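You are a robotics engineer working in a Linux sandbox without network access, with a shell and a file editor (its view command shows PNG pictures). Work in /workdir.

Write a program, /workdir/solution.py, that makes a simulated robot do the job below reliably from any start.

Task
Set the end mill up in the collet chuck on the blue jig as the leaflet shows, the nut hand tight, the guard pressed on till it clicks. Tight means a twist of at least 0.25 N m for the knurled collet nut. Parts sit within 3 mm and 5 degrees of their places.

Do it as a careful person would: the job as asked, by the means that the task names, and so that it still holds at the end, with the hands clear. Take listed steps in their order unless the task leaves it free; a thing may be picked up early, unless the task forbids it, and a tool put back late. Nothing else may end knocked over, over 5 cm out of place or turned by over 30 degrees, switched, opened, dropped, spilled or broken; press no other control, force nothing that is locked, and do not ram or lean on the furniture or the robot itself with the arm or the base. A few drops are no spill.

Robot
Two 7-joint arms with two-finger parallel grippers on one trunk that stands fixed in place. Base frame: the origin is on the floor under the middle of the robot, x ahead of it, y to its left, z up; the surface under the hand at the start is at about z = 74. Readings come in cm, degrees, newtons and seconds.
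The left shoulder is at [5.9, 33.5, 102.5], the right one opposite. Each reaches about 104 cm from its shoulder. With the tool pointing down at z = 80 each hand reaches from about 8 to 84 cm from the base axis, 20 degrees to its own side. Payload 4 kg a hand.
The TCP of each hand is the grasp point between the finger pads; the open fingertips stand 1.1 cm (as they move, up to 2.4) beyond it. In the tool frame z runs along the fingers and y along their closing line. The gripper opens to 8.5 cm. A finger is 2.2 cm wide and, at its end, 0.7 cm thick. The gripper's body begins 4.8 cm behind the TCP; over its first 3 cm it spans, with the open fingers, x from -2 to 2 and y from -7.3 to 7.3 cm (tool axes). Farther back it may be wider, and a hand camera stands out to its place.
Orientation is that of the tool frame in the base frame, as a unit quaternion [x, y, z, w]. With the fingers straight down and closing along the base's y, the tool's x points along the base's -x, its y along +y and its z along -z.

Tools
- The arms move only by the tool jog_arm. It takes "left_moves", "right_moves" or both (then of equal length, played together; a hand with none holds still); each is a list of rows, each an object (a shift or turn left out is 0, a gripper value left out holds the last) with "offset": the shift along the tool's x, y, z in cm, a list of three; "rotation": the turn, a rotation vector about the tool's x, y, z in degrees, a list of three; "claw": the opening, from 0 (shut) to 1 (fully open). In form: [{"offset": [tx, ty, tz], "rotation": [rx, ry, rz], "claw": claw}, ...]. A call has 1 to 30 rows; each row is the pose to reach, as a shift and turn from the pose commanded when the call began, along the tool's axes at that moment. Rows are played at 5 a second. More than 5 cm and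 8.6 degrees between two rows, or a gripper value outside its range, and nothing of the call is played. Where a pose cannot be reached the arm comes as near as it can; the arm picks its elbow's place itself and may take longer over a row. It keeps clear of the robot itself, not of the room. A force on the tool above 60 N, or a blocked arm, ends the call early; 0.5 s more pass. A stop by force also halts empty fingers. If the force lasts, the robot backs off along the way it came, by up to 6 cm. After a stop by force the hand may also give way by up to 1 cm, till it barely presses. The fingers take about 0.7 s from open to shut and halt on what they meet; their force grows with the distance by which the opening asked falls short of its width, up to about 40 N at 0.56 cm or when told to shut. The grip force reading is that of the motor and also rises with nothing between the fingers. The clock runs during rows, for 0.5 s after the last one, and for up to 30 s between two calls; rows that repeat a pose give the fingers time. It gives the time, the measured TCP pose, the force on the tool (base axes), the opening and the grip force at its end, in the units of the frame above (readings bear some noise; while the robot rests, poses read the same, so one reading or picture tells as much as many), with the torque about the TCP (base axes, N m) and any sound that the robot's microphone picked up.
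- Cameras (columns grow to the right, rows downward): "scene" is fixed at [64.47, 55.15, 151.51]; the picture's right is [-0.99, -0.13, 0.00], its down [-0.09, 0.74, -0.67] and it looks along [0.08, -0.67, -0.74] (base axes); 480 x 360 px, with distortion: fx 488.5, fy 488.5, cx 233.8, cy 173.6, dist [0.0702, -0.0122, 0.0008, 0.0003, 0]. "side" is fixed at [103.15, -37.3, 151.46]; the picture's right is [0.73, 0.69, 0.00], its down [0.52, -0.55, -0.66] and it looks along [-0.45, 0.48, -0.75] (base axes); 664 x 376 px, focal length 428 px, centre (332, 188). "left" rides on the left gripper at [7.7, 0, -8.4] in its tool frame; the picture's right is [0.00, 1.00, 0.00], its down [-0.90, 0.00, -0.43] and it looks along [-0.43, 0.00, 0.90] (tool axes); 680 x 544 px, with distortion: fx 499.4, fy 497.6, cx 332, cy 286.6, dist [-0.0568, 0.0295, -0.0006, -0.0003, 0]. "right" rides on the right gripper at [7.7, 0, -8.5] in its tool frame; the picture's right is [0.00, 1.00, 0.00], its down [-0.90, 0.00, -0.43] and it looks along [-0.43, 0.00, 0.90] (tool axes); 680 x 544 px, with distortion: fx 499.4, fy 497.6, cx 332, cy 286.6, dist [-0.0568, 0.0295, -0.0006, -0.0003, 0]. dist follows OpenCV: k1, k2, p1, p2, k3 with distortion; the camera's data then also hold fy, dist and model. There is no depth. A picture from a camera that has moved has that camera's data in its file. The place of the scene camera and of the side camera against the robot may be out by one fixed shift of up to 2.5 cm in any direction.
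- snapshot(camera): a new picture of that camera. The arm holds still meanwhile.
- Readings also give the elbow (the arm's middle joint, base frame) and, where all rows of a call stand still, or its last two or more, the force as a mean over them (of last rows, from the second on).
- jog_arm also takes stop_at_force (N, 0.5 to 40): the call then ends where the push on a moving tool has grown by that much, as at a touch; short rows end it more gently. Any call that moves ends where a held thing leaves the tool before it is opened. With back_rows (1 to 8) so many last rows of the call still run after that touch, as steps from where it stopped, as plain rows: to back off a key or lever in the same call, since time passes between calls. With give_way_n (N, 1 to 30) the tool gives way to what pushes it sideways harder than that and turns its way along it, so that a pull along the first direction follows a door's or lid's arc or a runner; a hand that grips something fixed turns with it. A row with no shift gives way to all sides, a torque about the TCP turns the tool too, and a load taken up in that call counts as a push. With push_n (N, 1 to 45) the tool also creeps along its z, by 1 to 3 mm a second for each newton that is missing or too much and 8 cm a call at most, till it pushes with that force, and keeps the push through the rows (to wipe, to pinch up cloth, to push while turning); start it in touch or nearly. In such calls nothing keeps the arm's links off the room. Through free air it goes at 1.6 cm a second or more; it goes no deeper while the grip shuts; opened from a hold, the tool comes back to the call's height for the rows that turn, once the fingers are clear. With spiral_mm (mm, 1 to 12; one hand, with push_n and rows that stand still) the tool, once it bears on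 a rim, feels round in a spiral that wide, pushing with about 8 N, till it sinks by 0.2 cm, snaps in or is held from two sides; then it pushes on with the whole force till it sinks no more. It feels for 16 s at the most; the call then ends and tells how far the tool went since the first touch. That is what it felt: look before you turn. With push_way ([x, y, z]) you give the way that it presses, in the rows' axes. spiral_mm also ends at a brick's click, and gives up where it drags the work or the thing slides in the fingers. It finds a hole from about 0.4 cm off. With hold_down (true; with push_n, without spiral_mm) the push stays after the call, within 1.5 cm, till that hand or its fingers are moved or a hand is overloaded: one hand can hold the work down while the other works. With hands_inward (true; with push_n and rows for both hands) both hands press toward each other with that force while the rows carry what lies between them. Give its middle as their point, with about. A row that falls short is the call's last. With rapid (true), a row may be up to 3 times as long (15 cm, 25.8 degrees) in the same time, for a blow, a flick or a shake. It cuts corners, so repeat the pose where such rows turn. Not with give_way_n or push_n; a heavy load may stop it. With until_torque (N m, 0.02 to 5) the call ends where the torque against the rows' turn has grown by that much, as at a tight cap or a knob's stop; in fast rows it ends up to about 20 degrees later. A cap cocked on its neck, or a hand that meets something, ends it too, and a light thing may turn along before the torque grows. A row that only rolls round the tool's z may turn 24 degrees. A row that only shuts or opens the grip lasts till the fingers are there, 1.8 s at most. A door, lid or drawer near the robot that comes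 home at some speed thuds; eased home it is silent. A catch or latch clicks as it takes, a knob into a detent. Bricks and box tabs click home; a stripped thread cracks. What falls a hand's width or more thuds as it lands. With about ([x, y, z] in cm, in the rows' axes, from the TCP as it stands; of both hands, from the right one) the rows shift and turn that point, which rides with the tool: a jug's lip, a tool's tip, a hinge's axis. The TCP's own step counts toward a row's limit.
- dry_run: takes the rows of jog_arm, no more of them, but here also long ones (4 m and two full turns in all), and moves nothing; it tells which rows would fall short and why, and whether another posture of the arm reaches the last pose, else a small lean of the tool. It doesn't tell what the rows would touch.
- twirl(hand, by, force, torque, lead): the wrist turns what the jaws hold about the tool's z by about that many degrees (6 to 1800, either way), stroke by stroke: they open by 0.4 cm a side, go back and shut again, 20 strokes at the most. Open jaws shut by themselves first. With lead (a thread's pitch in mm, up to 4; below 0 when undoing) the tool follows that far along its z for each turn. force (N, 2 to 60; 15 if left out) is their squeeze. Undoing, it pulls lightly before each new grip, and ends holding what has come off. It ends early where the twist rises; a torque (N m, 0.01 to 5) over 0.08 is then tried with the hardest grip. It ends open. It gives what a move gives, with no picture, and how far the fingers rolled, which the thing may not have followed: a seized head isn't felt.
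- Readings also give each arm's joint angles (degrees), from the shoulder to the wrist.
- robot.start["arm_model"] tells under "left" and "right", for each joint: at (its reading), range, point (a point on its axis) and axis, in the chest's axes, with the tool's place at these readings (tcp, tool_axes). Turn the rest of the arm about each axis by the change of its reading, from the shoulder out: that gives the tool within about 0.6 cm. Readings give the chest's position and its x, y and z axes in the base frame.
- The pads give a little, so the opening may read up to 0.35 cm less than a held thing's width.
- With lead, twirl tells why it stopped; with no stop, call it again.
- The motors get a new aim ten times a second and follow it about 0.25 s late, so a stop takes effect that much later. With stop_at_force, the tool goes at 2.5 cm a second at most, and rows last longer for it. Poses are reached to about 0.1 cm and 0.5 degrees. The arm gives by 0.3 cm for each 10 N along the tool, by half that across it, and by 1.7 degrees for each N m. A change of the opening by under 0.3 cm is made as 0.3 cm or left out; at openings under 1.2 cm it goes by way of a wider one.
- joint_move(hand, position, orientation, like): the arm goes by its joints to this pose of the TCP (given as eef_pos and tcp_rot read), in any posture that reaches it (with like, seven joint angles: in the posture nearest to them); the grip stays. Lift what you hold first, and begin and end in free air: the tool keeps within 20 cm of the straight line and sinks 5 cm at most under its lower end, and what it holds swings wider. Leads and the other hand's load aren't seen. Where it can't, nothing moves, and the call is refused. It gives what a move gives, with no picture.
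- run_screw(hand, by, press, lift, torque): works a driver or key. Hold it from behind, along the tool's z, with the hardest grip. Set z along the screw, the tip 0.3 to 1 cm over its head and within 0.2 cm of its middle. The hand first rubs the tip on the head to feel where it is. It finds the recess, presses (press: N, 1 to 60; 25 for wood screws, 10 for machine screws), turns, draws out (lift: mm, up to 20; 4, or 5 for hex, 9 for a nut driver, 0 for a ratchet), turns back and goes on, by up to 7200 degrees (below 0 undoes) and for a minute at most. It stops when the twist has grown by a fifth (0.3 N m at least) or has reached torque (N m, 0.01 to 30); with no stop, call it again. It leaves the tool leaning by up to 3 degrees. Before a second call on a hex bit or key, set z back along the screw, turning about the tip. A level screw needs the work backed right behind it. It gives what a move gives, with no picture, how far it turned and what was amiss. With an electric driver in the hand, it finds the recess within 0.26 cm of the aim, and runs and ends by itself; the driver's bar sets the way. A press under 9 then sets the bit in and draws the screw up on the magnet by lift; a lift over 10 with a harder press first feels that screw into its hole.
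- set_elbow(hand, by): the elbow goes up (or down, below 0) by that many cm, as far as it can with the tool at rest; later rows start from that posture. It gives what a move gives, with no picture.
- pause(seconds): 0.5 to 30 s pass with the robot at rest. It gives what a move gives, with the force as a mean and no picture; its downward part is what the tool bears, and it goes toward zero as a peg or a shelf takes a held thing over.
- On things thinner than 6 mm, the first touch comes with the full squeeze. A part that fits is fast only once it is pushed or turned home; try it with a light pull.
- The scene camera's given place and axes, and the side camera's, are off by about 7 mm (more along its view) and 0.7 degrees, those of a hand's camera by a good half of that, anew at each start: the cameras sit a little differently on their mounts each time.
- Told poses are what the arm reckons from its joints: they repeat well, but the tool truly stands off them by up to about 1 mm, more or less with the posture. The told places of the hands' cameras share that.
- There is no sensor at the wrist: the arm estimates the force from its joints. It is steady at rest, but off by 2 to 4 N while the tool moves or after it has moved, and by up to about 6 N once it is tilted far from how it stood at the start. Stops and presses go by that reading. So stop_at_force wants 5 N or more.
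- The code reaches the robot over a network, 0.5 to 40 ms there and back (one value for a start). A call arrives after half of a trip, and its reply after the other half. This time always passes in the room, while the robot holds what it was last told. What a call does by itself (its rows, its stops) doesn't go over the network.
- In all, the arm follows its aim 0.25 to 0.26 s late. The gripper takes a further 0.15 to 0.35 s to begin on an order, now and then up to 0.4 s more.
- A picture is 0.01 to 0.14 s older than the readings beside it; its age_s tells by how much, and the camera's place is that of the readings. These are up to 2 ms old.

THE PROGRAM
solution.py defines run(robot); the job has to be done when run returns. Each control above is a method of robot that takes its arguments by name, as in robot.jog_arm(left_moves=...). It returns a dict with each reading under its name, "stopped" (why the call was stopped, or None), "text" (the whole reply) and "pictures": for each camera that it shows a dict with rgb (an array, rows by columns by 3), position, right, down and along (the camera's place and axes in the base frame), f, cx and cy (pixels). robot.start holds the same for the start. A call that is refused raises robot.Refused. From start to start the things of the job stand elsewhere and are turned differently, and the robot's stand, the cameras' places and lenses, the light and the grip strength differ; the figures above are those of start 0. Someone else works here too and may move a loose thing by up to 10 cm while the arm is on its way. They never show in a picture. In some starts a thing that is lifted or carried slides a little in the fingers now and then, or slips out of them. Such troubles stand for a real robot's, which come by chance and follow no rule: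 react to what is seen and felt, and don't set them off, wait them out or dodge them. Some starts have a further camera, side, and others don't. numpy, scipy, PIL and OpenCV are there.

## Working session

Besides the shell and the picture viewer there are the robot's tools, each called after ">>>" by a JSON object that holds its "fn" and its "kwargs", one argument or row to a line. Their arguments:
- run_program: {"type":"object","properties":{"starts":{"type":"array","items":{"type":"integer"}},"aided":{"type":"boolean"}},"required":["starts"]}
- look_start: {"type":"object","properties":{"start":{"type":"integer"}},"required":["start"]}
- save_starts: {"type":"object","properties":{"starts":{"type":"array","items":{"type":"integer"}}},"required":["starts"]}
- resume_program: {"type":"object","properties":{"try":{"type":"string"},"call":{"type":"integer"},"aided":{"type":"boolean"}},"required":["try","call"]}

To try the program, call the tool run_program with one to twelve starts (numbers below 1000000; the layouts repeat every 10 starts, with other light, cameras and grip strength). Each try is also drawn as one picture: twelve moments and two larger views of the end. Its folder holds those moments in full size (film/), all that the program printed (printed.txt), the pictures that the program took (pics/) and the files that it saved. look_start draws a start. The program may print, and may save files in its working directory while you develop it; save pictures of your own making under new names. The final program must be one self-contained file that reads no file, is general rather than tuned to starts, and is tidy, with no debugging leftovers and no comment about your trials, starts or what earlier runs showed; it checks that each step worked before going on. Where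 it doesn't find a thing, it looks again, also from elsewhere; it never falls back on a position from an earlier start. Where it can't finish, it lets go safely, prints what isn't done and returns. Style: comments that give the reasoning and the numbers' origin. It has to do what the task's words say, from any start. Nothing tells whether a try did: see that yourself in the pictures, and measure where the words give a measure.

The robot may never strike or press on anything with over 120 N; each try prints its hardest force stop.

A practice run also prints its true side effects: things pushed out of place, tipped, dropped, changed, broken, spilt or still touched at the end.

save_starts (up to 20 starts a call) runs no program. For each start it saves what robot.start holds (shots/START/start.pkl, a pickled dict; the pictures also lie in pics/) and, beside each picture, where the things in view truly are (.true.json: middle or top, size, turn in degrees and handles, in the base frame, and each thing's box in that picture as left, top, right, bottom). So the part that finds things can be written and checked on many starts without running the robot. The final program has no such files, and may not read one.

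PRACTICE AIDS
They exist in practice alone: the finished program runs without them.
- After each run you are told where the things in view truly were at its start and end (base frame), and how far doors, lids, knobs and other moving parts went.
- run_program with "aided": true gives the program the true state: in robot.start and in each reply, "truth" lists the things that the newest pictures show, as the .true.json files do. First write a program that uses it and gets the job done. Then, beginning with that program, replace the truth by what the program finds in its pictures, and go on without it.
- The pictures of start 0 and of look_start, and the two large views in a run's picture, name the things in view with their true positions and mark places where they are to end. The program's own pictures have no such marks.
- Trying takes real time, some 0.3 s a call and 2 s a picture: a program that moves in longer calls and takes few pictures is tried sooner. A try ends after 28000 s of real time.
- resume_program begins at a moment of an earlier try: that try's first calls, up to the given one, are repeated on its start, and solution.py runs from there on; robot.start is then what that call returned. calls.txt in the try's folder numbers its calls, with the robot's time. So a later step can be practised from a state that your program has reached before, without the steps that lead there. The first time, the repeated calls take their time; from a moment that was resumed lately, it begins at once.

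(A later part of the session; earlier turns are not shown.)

```bash
cd /workdir && cat src/10_head.py src/20_shapes.py src/30_things.py
```

```text
"""Sets an end mill up in the collet chuck on the blue jig.

Lengths are in cm, angles in degrees, forces in N; poses are 4 x 4 matrices.
"""
import contextlib
import copy
import functools
import itertools
import re
from collections import Counter, namedtuple

import cv2
import numpy as np
from scipy.ndimage import map_coordinates
from scipy.spatial.transform import Rotation

UP = np.array([0.0, 0.0, 1.0])
TABLE = 74.0                    # height of the table top, as the task gives it
TABLE_FRONT = 48.5              # x of its near edge


class Trouble(Exception):
    """A step did not work out; the message says how."""


# --------------------------------------------------------------------------- poses

def frame(place=(0, 0, 0), axes=np.eye(3)):
    pose = np.eye(4)
    pose[:3, :3], pose[:3, 3] = axes, place
    return pose


def rotation(vector):
    return Rotation.from_rotvec(vector, degrees=True).as_matrix()


def turn_of(axes):
    """The rotation vector of a rotation matrix."""
    return Rotation.from_matrix(axes).as_rotvec(degrees=True)


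def unit(vector):
    return vector / (np.linalg.norm(vector, axis=-1, keepdims=True) + 1e-12)


def apply(pose, points):
    return np.asarray(points, float) @ pose[:3, :3].T + pose[:3, 3]


def inverse(pose):
    return frame(-pose[:3, :3].T @ pose[:3, 3], pose[:3, :3].T)


def shifted(pose, by):
    return frame(pose[:3, 3] + by, pose[:3, :3])


def turned(pose, vector, pivot):
    """The pose, turned by a rotation vector about a point (both in the base frame)."""
    turn = rotation(vector)
    return frame(pivot + turn @ (pose[:3, 3] - pivot), turn @ pose[:3, :3])


def between(first, last, share):
    """The pose that far along the straight way from one pose to another."""
    turn = turn_of(last[:3, :3] @ first[:3, :3].T)
    return frame(first[:3, 3] + share * (last[:3, 3] - first[:3, 3]),
                 rotation(share * turn) @ first[:3, :3])


def apart(first, last):
    """Distance and angle between two poses."""
    step = inverse(first) @ last
    return np.linalg.norm(step[:3, 3]), np.linalg.norm(turn_of(step[:3, :3]))


def swing_to(start, goal):
    """The shortest rotation vector that takes one direction into another."""
    normal = np.cross(start, goal)
    return unit(normal) * np.degrees(np.arctan2(np.linalg.norm(normal), np.dot(start, goal)))


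def level(heading):
    return np.array([np.cos(np.radians(heading)), np.sin(np.radians(heading)), 0.0])


def heading_of(vector):
    return np.degrees(np.arctan2(vector[1], vector[0]))


def wrap(angle, period=360):
    return (angle + period / 2) % period - period / 2


def tool_axes(heading, tilt, under=False):
    """Fingers leaning by tilt from straight down toward heading, closing line level, camera on top or under."""
    z = np.sin(np.radians(tilt)) * level(heading) - np.cos(np.radians(tilt)) * UP
    y = level(heading + (90 if under else -90))
    return np.column_stack([np.cross(y, z), y, z])


def steps(reach, step):
    """Even steps from -reach to reach, through zero."""
    return step * np.arange(-round(reach / step), round(reach / step) + 1)


def grid(*spans):
    """All sums of steps along some directions; a span is (direction, reach, step)."""
    shifts = np.zeros((1, 3))
    for direction, reach, step in spans:
        shifts = (shifts[:, None] + np.outer(steps(reach, step), direction)).reshape(-1, 3)
    return shifts


# --------------------------------------------------------------------------- shapes

class Box:
    def __init__(self, low, high):
        low, high = np.minimum(low, high), np.maximum(low, high)
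        self.middle, self.half = (low + high) / 2, (high - low) / 2
        self.radius = np.linalg.norm(self.half)

    def distance(self, points):
        """Signed distance from the surface, negative inside."""
        beyond = np.abs(points - self.middle) - self.half
        return np.linalg.norm(np.maximum(beyond, 0), axis=-1) + np.minimum(beyond.max(-1), 0)

    def skin(self, spacing):
        """Points all over the surface."""
        lines = [np.linspace(-h, h, int(np.ceil(2 * h / spacing)) + 1) for h in self.half]
        points = np.stack(np.meshgrid(*lines), -1).reshape(-1, 3) + self.middle
        return points[self.distance(points) > -1e-6]


class Turned:
    """A body of revolution about z. The outside and the bore are lists of (z, radius), z rising."""

    def __init__(self, outside, bore=((0, -9),)):
        self.outside, self.bore = np.array(outside, float).T, np.array(bore, float).T
        self.low, self.high = self.outside[0, [0, -1]]
        self.middle = UP * (self.low + self.high) / 2
        self.radius = np.hypot((self.high - self.low) / 2, self.outside[1].max())

    def distance(self, points):
        r, z = np.hypot(points[..., 0], points[..., 1]), points[..., 2]
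        across = np.maximum(r - np.interp(z, *self.outside), np.interp(z, *self.bore) - r)
        along = np.maximum(self.low - z, z - self.high)
        return np.hypot(np.maximum(across, 0), np.maximum(along, 0)) + np.minimum(np.maximum(across, along), 0)

    def skin(self, spacing):
        heights = np.linspace(self.low, self.high, int(np.ceil((self.high - self.low) / spacing)) + 1)
        return np.vstack([circle(z, np.interp(z, *self.outside), spacing)[0] for z in heights])


class Slotted(Turned):
    """The holder: its flange has a slot on either side along x, 1.61 wide and down to 1.63 from the axis."""

    def distance(self, points):
        in_slot = np.minimum(0.805 - abs(points[..., 1]), abs(points[..., 0]) - 1.63)
        return np.maximum(super().distance(points), in_slot)


def circle(z, radius, spacing, middle=(0, 0)):
    """Points on a level circle, and the step from each to the next."""
    count = max(12, int(2 * np.pi * radius / spacing))
    around = np.exp(2j * np.pi * np.arange(count) / count)
    points, onward = complex(*middle) + radius * around, radius * around * 2j * np.pi / count
    return np.c_[points.real, points.imag, np.full(count, z)], np.c_[onward.real, onward.imag, np.zeros(count)]


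def line(start, end, spacing):
    start, end = np.array(start, float), np.array(end, float)
    count = max(2, int(np.linalg.norm(end - start) / spacing))
    onward = np.tile((end - start) / count, (count, 1))
    return start + onward * (np.arange(count)[:, None] + 0.5), onward


def rectangle(x, y, z):
    """The four sides of a level rectangle with these half sizes."""
    corners = [(x, y, z), (-x, y, z), (-x, -y, z), (x, -y, z)]
    return list(zip(corners, corners[1:] + corners[:1]))


class Shape:
    """What a thing fills (solids) and the edges that a picture shows of it.

    rings are (z, radius) or (z, radius, x, y); flanks are (z0, r0, z1, r1), stretches of a round
    side whose outline depends on where it is seen from; lines are pairs of end points.
    """

    def __init__(self, solids, rings=(), flanks=(), lines=(), spacing=0.15):
        self.solids, self.flanks, self.spacing = solids, flanks, spacing
        self.edges = [circle(ring[0], ring[1], spacing, ring[2:] or (0, 0)) for ring in rings]
        self.edges += [line(*ends, spacing) for ends in lines]

    def middle(self):
        return (self.skin.min(0) + self.skin.max(0)) / 2

    def radius(self):
        return np.linalg.norm(self.skin - self.middle, axis=1).max()

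    def skin(self):
        """Points all over the surface, closer together on the smaller solids."""
        return np.vstack([solid.skin(min(0.3 + solid.radius / 10, 1.5)) for solid in self.solids])

    def outline(self, eye):
        """Points on the edges as seen from eye (in the shape's frame), and the step along each."""
        edges, away = list(self.edges), np.hypot(eye[0], eye[1])
        for z0, r0, z1, r1 in self.flanks:
            # The line of sight grazes the cone where the cone's radius, carried on to the eye's
            # height, is the eye's distance from the axis times the cosine of the angle round it.
            cosine = (r0 + (r1 - r0) * (eye[2] - z0) / (z1 - z0)) / max(away, 1e-6)
            for side in (-1, 1) if abs(cosine) < 1 else ():
                outward = level(heading_of(eye) + side * np.degrees(np.arccos(cosine)))
                edges.append(line(r0 * outward + z0 * UP, r1 * outward + z1 * UP, self.spacing))
        points, onward = (np.vstack(column) for column in zip(*edges))
        on_body = np.min([solid.distance(points) for solid in self.solids], 0) < 0.1     # slots cut rings short
        return points[on_body], onward[on_body]


Body = namedtuple("Body", "shape pose")


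def hidden(points, eye, bodies):
    """Which of the points the bodies hide from eye."""
    ways = unit(eye - points)
    lengths = np.linalg.norm(eye - points, axis=1) - 2      # a camera's own housing hides nothing
    covered = np.zeros(len(points), bool)
    for shape, pose in bodies:
        starts, local_ways = apply(inverse(pose), points), ways @ pose[:3, :3]
        for solid in shape.solids:
            # Only the stretch of each ray within the solid's bounding ball is sampled.
            nearest = ((solid.middle - starts) * local_ways).sum(1)
            chord = solid.radius ** 2 - ((solid.middle - starts) ** 2).sum(1) + nearest ** 2
            half = np.sqrt(np.maximum(chord, 0))
            first, last = np.maximum(nearest - half, 0.05), np.minimum(nearest + half, lengths)
            rays = np.flatnonzero((last > first) & ~covered)
            along = first[rays, None] + np.outer((last - first)[rays], np.linspace(0, 1, 28) ** 1.5)
            samples = starts[rays, None] + along[..., None] * local_ways[rays, None]
            covered[rays] = solid.distance(samples).min(1, initial=1) < -0.03
    return covered


def distances(points, bodies):
    """How far each point is from the nearest of the bodies; negative inside one."""
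    nearest = np.full(len(points), np.inf)
    for shape, pose in bodies:
        local = apply(inverse(pose), points)
        nearest = np.min([nearest, *(solid.distance(local) for solid in shape.solids)], 0)
    return nearest



# --------------------------------------------------------------------------- the things
# All sizes are measured from pictures. The jig and the racks have their origin in the middle of
# their foot, the parts in the middle of the end that is on top in the chuck.

SCREWS = list(itertools.product((-3.2, 3.2), (-4.8, 4.8)))
JIG = Shape([Box((-4.47, -5.97, 0), (4.47, 5.97, 1.08)), Turned([(1.1, 3.2), (8.76, 3.2)], [(0, 1.7)]),
             *(Box((-0.7, 1.8 * side, 8.8), (0.7, 3.1 * side, 9.8)) for side in (-1, 1)),       # the keys
             *(Box((x - 0.3, y - 0.3, 1), (x + 0.3, y + 0.3, 1.57)) for x, y in SCREWS)],
            rings=[(8.76, 3.2), (8.76, 1.7)] + [(1.575, 0.2, x, y) for x, y in SCREWS],
            flanks=[(1.5, 3.2, 8.6, 3.2)], lines=rectangle(4.476, 5.972, 1.08))
STAND = Shape([Box((-5, -5, 0), (5, 5, 0.8)), Turned([(0.8, 2.5), (8.8, 2.5)], [(0, 1.6)])],
              flanks=[(1, 2.5, 8.7, 2.5)], lines=rectangle(5, 5, 0.8), spacing=0.25)
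BLOCK = Shape([Box((-8.5, -2.5, 0), (8.5, 2.5, 2.6))], lines=rectangle(8.5, 2.5, 2.6), spacing=0.25)

SLOTS = [ends for x, y in itertools.product((-1, 1), (-0.805, 0.805)) for ends in (
    [(1.62 * x, y, -3.2), (2.15 * x, y, -3.2)], [(1.62 * x, y, -3.2), (1.62 * x, 0, -3.2)],
    [(1.62 * x, y, -3.2), (1.62 * x, y, -5.18)],
    [(2.15 * x, y, -3.2), (2.15 * x, y, -3.8)], [(2.15 * x, y, -4.6), (2.15 * x, y, -5.18)])]
HOLDER = Shape([Turned([(-3.2, 1.45), (-0.1, 1.5), (0, 1.38)], [(-0.2, 1.02), (0, 1.16)]),      # nose
                Slotted([(-5.18, 2.29), (-3.2, 2.29)]),                                         # flange
                Turned([(-10.4, 0.86), (-5.18, 1.6)]), Turned([(-12.3, 0.4), (-10.4, 0.4)])],   # taper, stud
               rings=[(0, 1.38), (0, 1.16), (-0.2, 1.02), (-1.6, 1.5), (-3.2, 2.29), (-5.18, 2.29), (-10.4, 0.86)],
               flanks=[(-3.1, 1.45, -0.1, 1.5), (-10.2, 0.885, -5.2, 1.6), (-11.6, 0.4, -10.5, 0.4)],
               lines=SLOTS, spacing=0.1)
COLLET = Shape([Turned([(-3.8, 0.9), (-3.6, 1), (-0.2, 1), (0, 0.9)],                            # both ends are alike
                       [(-3.8, 0.63), (-3.67, 0.52), (-0.13, 0.52), (0, 0.63)])],
               rings=[(0, 0.9), (0, 0.63), (-0.13, 0.52), (-3.67, 0.52), (-3.8, 0.63), (-3.8, 0.9)],
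               flanks=[(-3.6, 1, -0.2, 1)], spacing=0.08)
MILL = Shape([Turned([(-8.9, 0.5), (0, 0.5)])], rings=[(0, 0.5), (-8.9, 0.48)],
             flanks=[(-8.8, 0.5, -3.4, 0.5), (-3.4, 0.47, -0.1, 0.47)], spacing=0.08)
NUT = Shape([Turned([(-2.6, 2.07), (-0.4, 2.07), (0, 1.78)], [(-0.4, 1.58), (-0.39, 0.71)])],
            rings=[(0, 1.78), (0, 0.71), (-0.4, 2.07), (-2.6, 2.07), (-2.6, 1.6)],
            flanks=[(-2.5, 2.09, -0.5, 2.09)], spacing=0.12)
GUARD = Shape([Turned([(-3.6, 0.9), (-0.2, 0.9), (0, 0.76)], [(-3.6, 0.72), (-3.4, 0.52), (-0.41, 0.52), (-0.4, -9)])],
              rings=[(0, 0.76), (-0.2, 0.9), (-3.6, 0.9), (-3.4, 0.52)], flanks=[(-3.5, 0.9, -0.2, 0.9)], spacing=0.08)

# A hand's camera in the tool frame, as told; its axes are its right, its down and the way it looks.
CAMERA = frame((7.69, 0, -8.475), rotation([0, -25.47, 0]) @ rotation([0, 0, 90]))


def finger_reach(gap):
    """How far the fingertips stand beyond the TCP: they ride on links 5.7 long."""
    return np.sqrt(5.73 ** 2 - (gap / 2 - 0.46) ** 2) - 3.21


@functools.lru_cache(maxsize=None)
def hand_shape(gap):
    """A hand at an opening (rounded by the caller), with the edges of its pads that its camera sees."""
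    tip, half, lines = finger_reach(gap), gap / 2, []
    solids = [Turned([(-36, 4.7), (-13.5, 4.7), (-13.4, 4.2), (-8.5, 4.2)]),           # wrist and body
              Box((-3.5, -4, -8.5), (3.5, 4, -6.5)),
              Box((6, -2.2, -8.6), (10, 2.2, -12.5)), Box((-7.3, -2.2, -7.8), (0, 2.2, -12))]   # cameras
    for side in (-1, 1):
        face, strip, back = side * half, side * (half + 0.13), side * (half + 0.64)
        solids += [Box((-1.1, face, tip), (1.1, back, tip - 3.8)),
                   Box((-0.7, back, tip - 0.8), (0.7, side * (half + 1.4), tip - 3.8)),
                   Box((-1.5, back, tip - 3.8), (1.5, side * (half + 3.1), tip - 5.8)),
                   Box((-2, side * 0.7, tip - 5.8), (2, side * max(half + 3.1, 6.5), -9))]
        lines += [((1.11, y, tip - 3.7), (1.11, y, tip - 0.6)) for y in (strip, back)]
        lines += [((1.11, strip, tip - 3.8), (1.11, back, tip - 3.8)), ((-0.5, face, tip), (0.5, face, tip)),
                  ((-1.11, face, tip - 2.6), (-1.11, face, tip - 0.6)), ((0.8, face, tip + 0.05), (0.8, back, tip + 0.05))]
    return Shape(solids, lines=lines, spacing=0.1)
```

```bash
cd /workdir && cat src/40_vision.py
```

```text
# --------------------------------------------------------------------------- seeing

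class View:
    """One picture, freed of distortion, with its camera's pose and the hands that stand in it."""

    def __init__(self, picture, side, hands):
        self.lens = np.array([[picture["f"], 0, picture["cx"]],
                              [0, picture.get("fy", picture["f"]), picture["cy"]], [0, 0, 1.0]])
        rgb = np.asarray(picture["rgb"], np.float32)
        self.size = np.array(rgb.shape[1::-1])
        maps = cv2.initUndistortRectifyMap(self.lens, np.array(picture.get("dist", np.zeros(5)), float),
                                           None, self.lens, rgb.shape[1::-1], cv2.CV_32FC1)
        self.rgb = np.clip(cv2.remap(rgb, *maps, cv2.INTER_CUBIC, borderMode=cv2.BORDER_REPLICATE), 0, 255)
        axes = np.column_stack([picture["right"], picture["down"], picture["along"]])
        self.told = frame(picture["position"], Rotation.from_matrix(axes).as_matrix())
        self.pose, self.side = self.told, side
        # The camera's reading is finer than the tool's, so the own hand is placed from it.
        self.hands = [Body(hands[0].shape, self.told @ inverse(CAMERA)), hands[1]]

        # Edges as the colour structure tensor: its trace is the squared contrast, and the complex
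        # number (xx - yy) + 2i xy carries twice the edge's direction. Neither depends on which side
        # is the brighter one, which on shiny metal changes with the view.
        smooth = cv2.GaussianBlur(np.sqrt(self.rgb + 20), (0, 0), 1.0)
        dy, dx = np.gradient(smooth, axis=(0, 1))
        self.contrast = (dx * dx + dy * dy).sum(2)
        self.doubled = ((dx + 1j * dy) ** 2).sum(2).astype(np.complex64)
        # The median stands for the camera's grain and the wood's figure; an edge has to beat both.
        self.edginess = self.doubled / (self.contrast + 9 * np.median(self.contrast))

    def project(self, points, pose=None):
        """Pixels of points of the base frame, as complex numbers: column + i row."""
        local = apply(inverse(self.pose if pose is None else pose), points) @ self.lens.T
        return (local[..., 0] + 1j * local[..., 1]) / np.maximum(local[..., 2], 0.1)

    def point_at(self, pixels, height):
        """Where the rays through these pixels reach a height."""
        pixels = np.asarray(pixels)
        rays = np.stack([pixels.real, pixels.imag, np.ones(pixels.shape)], -1)
        rays = rays @ (self.pose[:3, :3] @ np.linalg.inv(self.lens)).T
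        return self.pose[:3, 3] + rays * ((height - self.pose[2, 3]) / rays[..., 2:])

    def contains(self, pixels, margin=4):
        return ((pixels.real > margin) & (pixels.real < self.size[0] - margin - 1)
                & (pixels.imag > margin) & (pixels.imag < self.size[1] - margin - 1))

    def outline(self, body, others):
        """The body's visible edge points (base frame), their normals and their lengths in the picture."""
        eye = self.pose[:3, 3]
        points, onward = body.shape.outline(apply(inverse(body.pose), eye))
        points, onward = apply(body.pose, points), onward @ body.pose[:3, :3].T
        seen = self.contains(self.project(points)) & (points[:, 2] > TABLE - 0.3)
        seen[seen] = ~hidden(points[seen], eye, [body, *others, *self.hands])
        points, onward = points[seen], onward[seen]
        along = self.project(points + onward / 2) - self.project(points - onward / 2)
        # Rings seen edge-on cover each other; a square of 3 pixels holds 5 pixels of outline at most.
        _, square = np.unique(np.round(self.project(points) / 3), return_inverse=True)
        crowding = np.maximum(np.bincount(square, abs(along)) / 5, 1)[square]
        return points, 1j * along / (abs(along) + 1e-9), abs(along) / crowding

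    def agreement(self, pixels, normals):
        """1 where a clear edge with that normal runs through the pixel, 0 on plain ground, -1 across an edge."""
        columns = np.clip(np.rint(pixels.real).astype(int), 0, self.size[0] - 1)
        rows = np.clip(np.rint(pixels.imag).astype(int), 0, self.size[1] - 1)
        return (self.edginess[rows, columns] * np.conj(normals) ** 2).real * self.contains(pixels, 1)

    def without(self, bodies):
        """A copy in which the hands, the outlines of these bodies and all that is tall of them are rubbed out."""
        coarse = np.add.outer(1j * np.arange(3, self.size[1], 6), np.arange(3, self.size[0], 6))
        known = hidden(self.point_at(coarse.ravel(), TABLE + 2.8), self.pose[:3, 3], self.hands + bodies)
        known = cv2.resize(known.reshape(coarse.shape).astype(np.uint8), tuple(self.size))
        for body in bodies:
            pixels = self.project(self.outline(body, bodies)[0])
            known[pixels.imag.astype(int), pixels.real.astype(int)] = 1
        view = copy.copy(self)
        view.edginess = self.edginess * (cv2.dilate(known, np.ones((5, 5), np.uint8)) == 0)
        return view

    def matches(self, body, others, reach):
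        """Pairs each outline point with the nearest clear edge within reach pixels along its normal."""
        points, normals, lengths = self.outline(body, others)
        offsets = steps(reach + 0.5, 0.5)
        probes = self.project(points)[:, None] + normals[:, None] * offsets
        where = [probes.imag, probes.real]
        strength = np.sqrt(np.maximum(0, map_coordinates(self.contrast, where, order=1) + (
            map_coordinates(self.doubled, where, order=1) * np.conj(normals[:, None]) ** 2).real))
        before, here, after = strength[:, :-2], strength[:, 1:-1], strength[:, 2:]
        merit = np.maximum(self.agreement(probes[:, 1:-1], normals[:, None]), 0) * (here >= before) * (here > after)
        best = np.arange(len(points)), (merit * np.exp(-(offsets[1:-1] / reach) ** 2)).argmax(1)
        peak = 0.25 * (before - after)[best] / np.minimum((before - 2 * here + after)[best], -1e-9)
        found = probes[:, 1:-1][best] + normals * np.clip(peak, -0.5, 0.5)
        return Matches(apply(inverse(body.pose), points), found, normals, merit[best] ** 2 * lengths / 3)


class Matches(namedtuple("Matches", "points pixels normals weights")):
    def misses(self, view, pose, camera=None):
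        """How many pixels the outline of a body at this pose lies off the edges found."""
        return ((view.project(apply(pose, self.points), camera) - self.pixels) * np.conj(self.normals)).real


def settle(misses, weights, change, stiffness):
    """Gauss-Newton on the misses, with a pull of the unknowns toward zero.

    Misses well over 0.7 px lose their weight (Cauchy), so a wrongly paired edge hardly counts.
    """
    nudges = 1e-3 * np.eye(len(change))
    off = misses(change)
    slopes = np.array([misses(change + nudge) - off for nudge in nudges]) * 1e3
    for softness in (4, 2, 1, 0.7, 0.7, 0.7):
        pull = slopes * weights / (1 + (off / softness) ** 2)
        change = change - np.linalg.solve(pull @ slopes.T + stiffness * np.eye(len(change)),
                                          pull @ off + stiffness * change)
        off = misses(change)
    return change


def scores(views, body, others, shifts=np.zeros((1, 3))):
    """The mean agreement along the body's outline in the views, for each shift of the body."""
    total, length = np.zeros(len(shifts)), 30.0     # the head start keeps scraps of outline from scoring
    for view in views:
        points, normals, lengths = view.outline(body, others)
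        total += view.agreement(view.project(points + shifts[:, None]), normals) @ lengths
        length += lengths.sum()
    return total / length


def search(views, shape, poses, shifts, others):
    """The best of the poses, each tried at all the shifts, and its score."""
    table = np.array([scores(views, Body(shape, pose), others, shifts) for pose in poses])
    which, shift = np.unravel_index(table.argmax(), table.shape)
    return shifted(poses[which], shifts[shift]), table.max()


def refine(views, body, others, slack, about=None):
    """Fits the body's pose to the edges next to its outline; gives the pose and its score.

    slack: how far the body may be expected to shift along and turn about three axes: those of
    the frame about, else those of the base frame through the body's origin.
    """
    start, slack = body.pose, np.array(slack, float)
    about = frame(start[:3, 3]) if about is None else about

    def posed(change):
        change = change * slack
        return about @ frame(change[:3], rotation(change[3:])) @ inverse(about) @ start

    change = np.zeros(6)
    for reach in (4, 3, 2):
        pairs = [view.matches(Body(body.shape, posed(change)), others, reach) for view in views]
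        change = settle(lambda x: np.concatenate([found.misses(view, posed(x)) for view, found in zip(views, pairs)]),
                        np.concatenate([found.weights for found in pairs]), change, 1)
    return posed(change), scores(views, Body(body.shape, posed(change)), others)[0]


def fit_on_table(views, body, others, reach=0.5):
    """The best fit of a thing that rests on the table, within reach of where it is thought to be."""
    middle = apply(body.pose, body.shape.middle)
    step = np.degrees(0.12 / body.shape.radius)
    poses = [turned(body.pose, turn * UP, middle) for turn in steps(2 * step, step)]
    pose, _ = search(views, body.shape, poses, grid((level(0), reach, 0.1), (level(90), reach, 0.1)), others)
    return refine(views, Body(body.shape, pose), others, [0.3, 0.3, 0.05, 0.01, 0.01, 3], frame(middle))


def sweep(view, shape, rest, period, others, count, place=(0, 0), reach=np.inf):
    """Looks over the table, or over what is within reach of a place, for a thing; gives the likeliest poses.

    rest is its pose on the table at the origin; period is the turn after which it looks the same.
    Its outline from above is slid over a plan of the picture's edges, at each heading in turn.
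    """
    points, onward = shape.outline(apply(inverse(rest), 200 * UP))
    points, onward = apply(rest, points), onward @ rest[:3, :3].T @ [1, 1j, 0]
    seen = ~hidden(points, 200 * UP, [Body(shape, rest)])
    height = np.median(points[seen, 2])
    seen &= abs(points[:, 2] - height) < 1.2            # edges at other heights shift with the view
    points, onward = points[seen] @ [1, 1j, 0], onward[seen]

    step = max(0.12, shape.radius / 35)
    plan = np.add.outer(1j * np.arange(-30, 30, step), np.arange(-27, 27, step)) + view.pose[:3, 3] @ [1, 1j, 0]
    pixels = view.project(np.stack([plan.real, plan.imag, np.full(plan.shape, height)], -1))
    along_y, along_x = np.gradient(pixels)
    blur = 0.4 * np.median(abs(along_x))
    edges = view.without(others).edginess
    edges = sum(factor * cv2.remap(cv2.GaussianBlur(half, (0, 0), blur), pixels.real.astype(np.float32),
                                   pixels.imag.astype(np.float32), cv2.INTER_LINEAR)
                for factor, half in ((1, edges.real), (1j, edges.imag)))
    slope = np.conj(np.sqrt(edges))                     # the edges' directions, from the picture into the plan
    edges = abs(edges) * np.exp(2j * np.angle((slope * along_x).real + 1j * (slope * along_y).real))
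    edges = (edges * (plan.real > TABLE_FRONT)).astype(np.complex64)

    half = int(abs(points).max() / step) + 2
    best, best_heading = np.zeros(plan.shape), np.zeros(plan.shape)
    for heading in np.arange(0, period, np.degrees(2 / half)):
        turn = np.exp(1j * np.radians(heading))
        cells = np.rint(points * turn / step) + half * (1 + 1j)
        stencil = np.zeros((2 * half + 1,) * 2, np.complex64)
        np.add.at(stencil, (cells.imag.astype(int), cells.real.astype(int)), (1j * turn * onward) ** 2 / (abs(onward) + 1e-9))
        stencil /= np.maximum(abs(stencil) / step, 1)   # rings seen edge-on cover each other; they count once
        total = cv2.filter2D(edges.real, -1, stencil.real) + cv2.filter2D(edges.imag, -1, stencil.imag)
        best_heading[total > best] = heading
        best = np.maximum(best, total)

    poses = []
    best[abs(plan - complex(*place)) > reach] = 0
    while len(poses) < count and best.any():
        cell = np.unravel_index(best.argmax(), best.shape)
        poses.append(frame((plan[cell].real, plan[cell].imag, 0), rotation(best_heading[cell] * UP)) @ rest)
        best[abs(plan - plan[cell]) < 0.6 * shape.radius] = 0
    return poses


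def credible(view, shape, fits, others):
    """The fits (pose, score) that can be true, the best first.

    A scrap at the picture's rim fits any corner, and two things can't be in one place, but for
    an end that dips into one of the block's holes.
    """
    def possible(skin):
        return (view.contains(view.project(skin)).mean() > 0.85 and skin[:, 2].min() > TABLE - 0.35
                and (distances(skin, others) < -0.25).mean() < 0.15)

    return sorted((fit for fit in fits if possible(apply(fit[0], shape.skin))), key=lambda fit: -fit[1])


def resting(shape, tilt):
    """The pose of a shape on the table, its middle over the origin and its axis tilted from upright toward x."""
    axes = rotation([0, tilt, 0])
    return frame(np.r_[-(axes @ shape.middle)[:2], TABLE - (shape.skin @ axes[2]).min()], axes)


def flipped(shape, pose):
    """The pose with the ends changed round."""
    return turned(pose, 180 * pose[:3, 1], apply(pose, shape.middle))


def respin(view, shape, pose, others, reach=90):
    """The holder's pose, turned about its axis so that its slots fit; the other parts are round.

    The view has to be from above: from the side, a shift of 0.1 cm looks like a turn of 3 degrees.
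    """
    if shape is not HOLDER:
        return pose
    spun, _ = search([view], shape, [pose @ frame(axes=rotation(spin * UP)) for spin in steps(reach, 2)], grid(), others)
    spun, _ = refine([view], Body(shape, spun), others, [0.1, 0.1, 0.02, 0.01, 0.01, 3], spun)
    return pose @ frame(axes=rotation(turn_of(pose[:3, :3].T @ spun[:3, :3]) * UP))


def fit_standing(views, shape, place, reach, others):
    """The fits within reach of a place of a part that stands on either end: on the table, a plate or the block."""
    feet = grid((level(0), reach, 0.15), (level(90), reach, 0.15)) + np.r_[place, TABLE]
    for height in (0.8, 1.08, 2.6):
        feet[distances(feet * (1, 1, 0) + (TABLE + height - 0.1) * UP, others) < 0, 2] = TABLE + height
    feet = feet[distances(feet + UP, others) > 0.4] - np.r_[place, TABLE]
    if not len(feet):
        return []
    bare = [view.without(others) for view in views]
    poses = [search(bare, shape, [shifted(resting(shape, tilt), np.r_[place, 0])], feet, [])[0] for tilt in (0, 180)]
    return [fit_on_table(views, Body(shape, pose), others, 0.1) for pose in poses]


def fit_propped(views, shape, poses, shifts, others):
    """The best fit of a part that leans on something: coarsely among the poses and shifts, then finely."""
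    pose, _ = search(views, shape, poses, shifts, others)
    step = np.degrees(0.12 / shape.radius)
    poses = [turned(pose, turn, apply(pose, shape.middle)) for turn in grid(*((axis, 2 * step, step) for axis in pose[:3, :2].T))]
    pose, _ = search(views, shape, poses, grid(*((axis, 0.3, 0.1) for axis in np.eye(3))), others)
    pose, score = refine(views, Body(shape, respin(views[0], shape, pose, others)), others,
                         [0.2, 0.2, 0.2, 3, 3, 3], frame(apply(pose, shape.middle)))
    return pose, score - 0.04                       # with more freedom to fit, it has to fit better


def fit_lying(views, shape, pose, others):
    """The fits of a part that shows at this pose in the first view: flat on the table, or on or against something."""
    pose, score = fit_on_table([views[0].without(others)], Body(shape, pose), [])
    if score < 0.2:                                 # no better than bare wood
        return []
    fits = [fit_on_table(views, Body(shape, respin(views[0], shape, pose, others)), others, 0.2)]
    if distances(apply(pose, shape.skin), others).min() < 1.5:
        middle = apply(pose, shape.middle)
        ray, side = unit(views[0].pose[:3, 3] - middle), unit(np.cross(UP, pose[:3, 2]))
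        poses = [shifted(turned(pose, tilt * side, middle), 3.6 * ray) for tilt in steps(45, 5)]
        shifts = grid((ray, 1.8, 0.2), (np.cross(side, UP), shape.radius / 4, 0.2), (side, 0.2, 0.1)) - 1.8 * ray
        pose, score = fit_propped(views, shape, poses, shifts, others)
        if distances(apply(pose, shape.skin), others).min() < 0.35:
            fits.append((pose, score))
    return fits


def fit_cocked(views, shape, pose, others):
    """The best fit of a part that is stuck aslant in the mouth of its hole; at pose it would stand in it."""
    foot = apply(pose, UP * shape.skin[:, 2].min())
    leans = [lean for lean in grid((level(0), 48, 8), (level(90), 48, 8)) if np.linalg.norm(lean) < 50]
    return fit_propped(views, shape, [shifted(turned(pose, lean, foot), UP) for lean in leans],
                       grid(*((axis, 0.8, 0.2) for axis in np.eye(3))), others)


def spot(views, shape, lying, place, reach, others):
    """The fits of a loose part near a place, however it has come to rest. The first view is from above."""
    fits = fit_standing(views, shape, place, reach, others)
    for pose in sweep(views[0], shape, resting(shape, lying), 180 if lying == 90 else 360, others, 6, place, 1.5 * reach):
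        fits += fit_lying(views, shape, pose, others)
    return credible(views[0], shape, fits, others)


def flutes(views, pose):
    """How much the edges on the upper third of a mill at this pose slant across it, as its flutes do."""
    total = 0
    for view in views:
        pixels = view.project(apply(pose, np.outer(np.linspace(-3, -0.3, 40), UP)))
        along = pixels[-1] - pixels[0]
        total += view.agreement(pixels, along / abs(along) * np.exp(-0.25j * np.pi)).mean() * abs(along)
    return total


def register(view, body, others):
    """Shifts the view, with its hand, till a body whose pose is known lies on its edges in it.

    That takes out what the arm reckons wrongly in this posture, some 0.1 cm.
    """
    start, change = view.pose, np.zeros(3)
    for reach in (4, 2):
        found = view.matches(body, others, reach)
        change = settle(lambda x: found.misses(view, body.pose, shifted(start, 0.1 * x)), found.weights, change, 2)
        view.pose = shifted(start, 0.1 * change)
    view.hands[0] = Body(view.hands[0].shape, shifted(view.hands[0].pose, 0.1 * change))
    return view


def calibrate(views, jig):
    """Fits the jig's pose and each camera's seat on its hand to views that show the jig.

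    A camera sits off its told place by the same amount in all views. Its own fingers, close by,
    give its place; the jig, which stands still while it is seen from all sides, gives its aim.
    Returns the jig's pose and the seats by side.
    """
    sides = sorted({view.side for view in views})
    # The unknowns in units of their spread: the jig's place and heading; per camera 0.5 cm and
    # 0.5 degrees; per view 0.06 cm for what the arm reckons wrongly in that posture.
    spread = np.r_[1, 1, 0.3, 3, np.full(6 * len(sides), 0.5), np.full(3 * len(views), 0.06)]

    def unpack(change):
        placing, seats, errors = np.split(change * spread, [4, 4 + 6 * len(sides)])
        mounts = {side: frame(shift, rotation(turn)) for side, (shift, turn) in zip(sides, seats.reshape(-1, 2, 3))}
        return shifted(turned(jig, placing[3] * UP, jig[:3, 3]), placing[:3]), mounts, errors.reshape(-1, 3)

    def misses(change):
        pose, mounts, errors = unpack(change)
        return np.concatenate([found.misses(view, seen, view.told @ mounts[view.side])
                               for view, error, pair in zip(views, errors, pairs)
                               for found, seen in zip(pair, (shifted(pose, -error), view.hands[0].pose))])

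    def shift_to(view, body, reach, step):
        """How far from its pose, within reach cm, the body shows in the view; and its score there."""
        right, down, along = view.pose[:3, :3].T
        poses = [shifted(body.pose, depth * along) for depth in steps(reach, 3 * step)]
        pose, score = search([view], body.shape, poses, grid((right, reach, step), (down, reach, step)), [])
        return pose[:3, 3] - body.pose[:3, 3], score

    change = np.zeros(len(spread))
    for number, side in enumerate(sides):
        tries = [(view, *shift_to(view, view.hands[0], 1.3, 0.05)) for view in views if view.side == side]
        view, shift, _ = max(tries, key=lambda found: found[2])
        change[4 + 6 * number:][:3] = -shift @ view.pose[:3, :3] / 0.5
    for reach in (1.8, 0.2, 0):
        pose, mounts, errors = unpack(change)
        pairs = []
        for view, error in zip(views, errors):
            view.pose = view.told @ mounts[view.side]
            seen = shifted(pose, -error)
            seen = shifted(seen, shift_to(view, Body(JIG, seen), reach, 0.1)[0])
            pairs.append([view.matches(body, [], 3) for body in (Body(JIG, seen), view.hands[0])])
        change = settle(misses, np.concatenate([found.weights for pair in pairs for found in pair]), change, 2)
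    pose, mounts, errors = unpack(change)
    for view, error in zip(views, errors):
        view.pose = shifted(view.told @ mounts[view.side], error)
    return pose, mounts
```

```bash
cd /workdir && cat src/50_arm.py
```

```text
# --------------------------------------------------------------------------- the arms

OPEN = 8.5


def viewpoint(target, distance, axes):
    """The tool pose with these axes at which the hand's camera looks at target from that distance."""
    return frame(target - axes @ apply(CAMERA, (0, 0, distance)), axes)


class Arm:
    def __init__(self, rig, side):
        self.rig, self.side = rig, side
        self.outward = 1 if side == "left" else -1      # the sign of y on this arm's side
        self.mount = np.eye(4)                          # how the camera sits off its told place
        model = rig.reading["arm_model"][side]
        points = np.array(model["point"], float)
        self.shoulder = points[1] + rig.reading["chest position"]
        self.limits = np.array(model["range"], float)
        self.signs = np.array([-self.outward, 1, self.outward, 1, self.outward, 1, self.outward])
        self.upper, self.fore, self.hand = np.linalg.norm(
            np.diff([points[1], points[3], points[5], model["tcp"]], axis=0), axis=1)

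    def read(self, name):
        return np.array(self.rig.reading[f"{self.side}_{name}"], float)

    @property
    def pose(self):
        return frame(self.read("eef_pos"), Rotation.from_quat(self.read("tcp_rot")).as_matrix())

    @property
    def gap(self):
        return float(self.read("finger_gap"))

    @property
    def body(self):
        return Body(hand_shape(round(self.gap, 2)), self.pose)

    @property
    def other(self):
        return self.rig.right if self is self.rig.left else self.rig.left

    def postures(self, pose):
        """Sets of joint angles that reach a tool pose, and how awkward each is (inf: not to be taken).

        With all joints at zero the arm points straight up, the tool's x backward, and the axes are
        z y z y z y z; the arms' angles are mirror images. So shoulder and wrist are Euler angles,
        and the elbow is free on a circle about the line between them. The wrist stays bent the
        way it is at the start: turning it over swings the tool wide.
        """
        wrist = pose[:3, 3] - self.hand * pose[:3, 2] - self.shoulder
        span = np.linalg.norm(wrist)
        cosine = (span ** 2 - self.upper ** 2 - self.fore ** 2) / (2 * self.upper * self.fore)
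        if abs(cosine) > 0.96:                          # all but stretched, or folded
            return np.full((1, 7), np.nan), np.full(1, np.inf)
        bend, way = np.degrees(np.arccos(cosine)), wrist / span
        along = (span ** 2 + self.upper ** 2 - self.fore ** 2) / (2 * span)
        swivel = np.arange(-10, 100, 5.0)               # from elbow on top to elbow out at the side
        top = unit(UP - way[2] * way) * np.sqrt(self.upper ** 2 - along ** 2)
        elbows = along * way + Rotation.from_rotvec(np.outer(-self.outward * swivel, way), degrees=True).apply(top)
        z, y = unit(elbows), unit(np.cross(elbows, wrist))
        upper = Rotation.from_matrix(np.stack([np.cross(y, z), y, z], -1))
        hand = (upper * Rotation.from_euler("y", bend, degrees=True)).inv() * Rotation.from_matrix(
            pose[:3, :3] * [-1, -1, 1])
        angles = self.signs * np.c_[upper.as_euler("ZYZ", degrees=True), np.full(len(swivel), bend),
                                    hand.as_euler("ZYZ", degrees=True)]
        room = np.minimum(angles - self.limits[:, 0], self.limits[:, 1] - angles).min(1)
        sideways = self.outward * (elbows[:, 1] + self.shoulder[1])
        cost = (((swivel - 30) / 30) ** 2 + (angles[:, 4] / 120) ** 2
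                + (np.maximum(35 - angles[:, 5], 0) / 12) ** 2      # a straight wrist jams
                + (max(32 - bend, 0) / 8) ** 2                      # a straight elbow leaves no reach to spare
                + (np.maximum(30 - room, 0) / 12) ** 2)
        # A wall stands at the table's end, so the elbows stay as far in as they are at the start.
        cost[(room < 6) | (sideways > 44) | (sideways < 20)] = np.inf
        return angles, cost

    def strain(self, pose):
        return self.postures(pose)[1].min()

    def reached(self, joints):
        """The tool pose at these joint angles, within about a cm."""
        angles = joints * self.signs
        upper = Rotation.from_euler("ZYZ", angles[:3], degrees=True).as_matrix()
        fore = upper @ rotation([0, angles[3], 0])
        hand = fore @ Rotation.from_euler("ZYZ", angles[4:], degrees=True).as_matrix()
        return frame(self.shoulder + self.upper * upper[:, 2] + self.fore * fore[:, 2] + self.hand * hand[:, 2],
                     hand * [-1, -1, 1])

    def route(self, start, goal, joints, skin, obstacles, straight):
        """The lowest clear way up from start, across, and down to goal, or None.

        Across is a straight line or else an even turn of all joints. Gives the two upper corners
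        and the joints at the second.
        """
        shares = np.linspace(0, 1, 15)
        for height in np.arange(min(start[2, 3], goal[2, 3]), TABLE + 42, 1.5):
            first, last = (shifted(end, max(height - end[2, 3], 0) * UP) for end in (start, goal))
            angles, _ = self.postures(first)
            leaving = angles[abs(angles - joints).sum(1).argmin()] if height > start[2, 3] else joints
            angles, cost = self.postures(last)
            cost += (abs(angles - leaving).max(1) / 100) ** 2
            if not np.isfinite(cost).any():
                continue
            arriving = angles[cost.argmin()]
            way = [between(first, last, share) for share in shares]
            if not straight:
                direct, way = way, [self.reached(leaving + share * (arriving - leaving)) for share in shares]
                # joint_move refuses ways that sink 5 cm or stray 20 cm.
                if (min(pose[2, 3] for pose in way) < min(first[2, 3], last[2, 3]) - 3.5
                        or max(apart(*pair)[0] for pair in zip(way, direct)) > 17):
                    continue
            if distances(np.vstack([apply(pose, skin) for pose in way]), obstacles).min() > (1.5 if straight else 4):
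                return first, last, arriving
        return None

    def ways(self, goal, skin, obstacles, loaded):
        """The clear ways to a pose, the simplest first; each is a list of legs (stop, straight, route)."""
        def through(stops, straight):
            pose, joints, legs = self.pose, self.read("joint angles"), []
            for stop in stops:
                route = self.route(pose, stop, joints, skin, obstacles, straight)
                if route is None:
                    return
                pose, joints = stop, route[2]
                legs.append((stop, straight, route))
            yield legs

        # Jogs go straight but let the elbow drift, so they serve for carrying and for short ways.
        distance, angle = apart(self.pose, goal)
        if angle < 70 and loaded or angle < 15 and distance < 12:
            yield from through([goal], True)
        # Large turns of the hand are made at a hub: high up and near the shoulder.
        hub = np.array([56, 22 * self.outward, TABLE + 36])
        over, under = (frame(hub, tool_axes(-15 * self.outward, 20, under)) for under in (False, True))
        for before, after in (([], []), ([frame(hub, self.pose[:3, :3])], [frame(hub, goal[:3, :3])])):
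            for stops in ([], [over], [under], [over, under], [under, over]):
                yield from through([*before, *stops, *after, goal], False)
        yield from through([goal], True)

    def travel(self, goal, obstacles, load=None):
        """Takes the hand, with a load (a Body in the tool frame), over the obstacles to a pose; tells whether it got there."""
        skin = hand_shape(round(self.gap, 1)).skin
        if load is not None:
            skin = np.vstack([skin, apply(load.pose, load.shape.skin)])
        for legs in self.ways(goal, skin, obstacles, load is not None):
            with contextlib.suppress(Trouble):                  # refused: then it is the next way
                return all(self.follow(*leg) for leg in legs) and apart(self.pose, goal)[0] < 0.6
        return False

    def follow(self, stop, straight, route):
        first, last, joints = route
        if not self.arrive(first):
            return False
        if straight:
            return self.arrive(last) and self.arrive(stop)
        reply = self.rig.call("joint_move", hand=self.side, position=last[:3, 3].tolist(), like=joints.tolist(),
                              orientation=Rotation.from_matrix(last[:3, :3]).as_quat().tolist())
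        return not reply["stopped"] and self.arrive(stop)

    def arrive(self, pose):
        """Goes straight to a pose unless it is there already; tells whether it got there."""
        distance, angle = apart(self.pose, pose)
        return distance < 0.25 and angle < 1.5 or not self.move(pose)["stopped"]

    def play(self, poses, gaps=None, **options):
        """One jog through absolute poses."""
        rows = []
        for pose, gap in zip(poses, gaps or itertools.repeat(None)):
            step = inverse(self.pose) @ pose
            rows.append({"offset": step[:3, 3].tolist(), "rotation": turn_of(step[:3, :3]).tolist()})
            if gap is not None:
                rows[-1]["claw"] = float(np.clip(gap / OPEN, 0, 1))
        return self.rig.call("jog_arm", **{f"{self.side}_moves": rows}, **options)

    def move(self, pose, step=3.0, gap=None, **options):
        """Goes straight to a pose in rows of step cm; gives the reply of the last call."""
        while True:
            distance, angle = apart(self.pose, pose)
            count = int(max(distance / step, angle / 7)) + 1
            poses = [between(self.pose, pose, (row + 1) / count) for row in range(min(count, 30))]
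            reply = self.play(poses, [gap] * len(poses), **options)
            if count <= 30 or reply["stopped"] or apart(self.pose, poses[-1])[0] > 1:
                return reply

    def open(self, gap):
        return self.rig.call("jog_arm", **{f"{self.side}_moves": [{"claw": float(np.clip(gap / OPEN, 0, 1))}] * 3})

    def look(self):
        picture = self.rig.robot.snapshot(camera=self.side)["pictures"][self.side]
        view = View(picture, self.side, [self.body, self.other.body])
        view.pose = view.told @ self.mount
        return view


class Rig:
    """The robot with its latest readings."""

    def __init__(self, robot):
        self.robot, self.reading = robot, robot.start
        self.arms = self.left, self.right = Arm(self, "left"), Arm(self, "right")
        self.clicks = 0                                 # how many the microphone has picked up

    def call(self, name, **arguments):
        try:
            self.reading = getattr(self.robot, name)(**arguments)
        except self.robot.Refused as refusal:
            raise Trouble(f"{name} was refused ({refusal})") from refusal
        self.clicks += bool(re.search("heard.*(snap|click)", self.reading["text"]))
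        return self.reading
```

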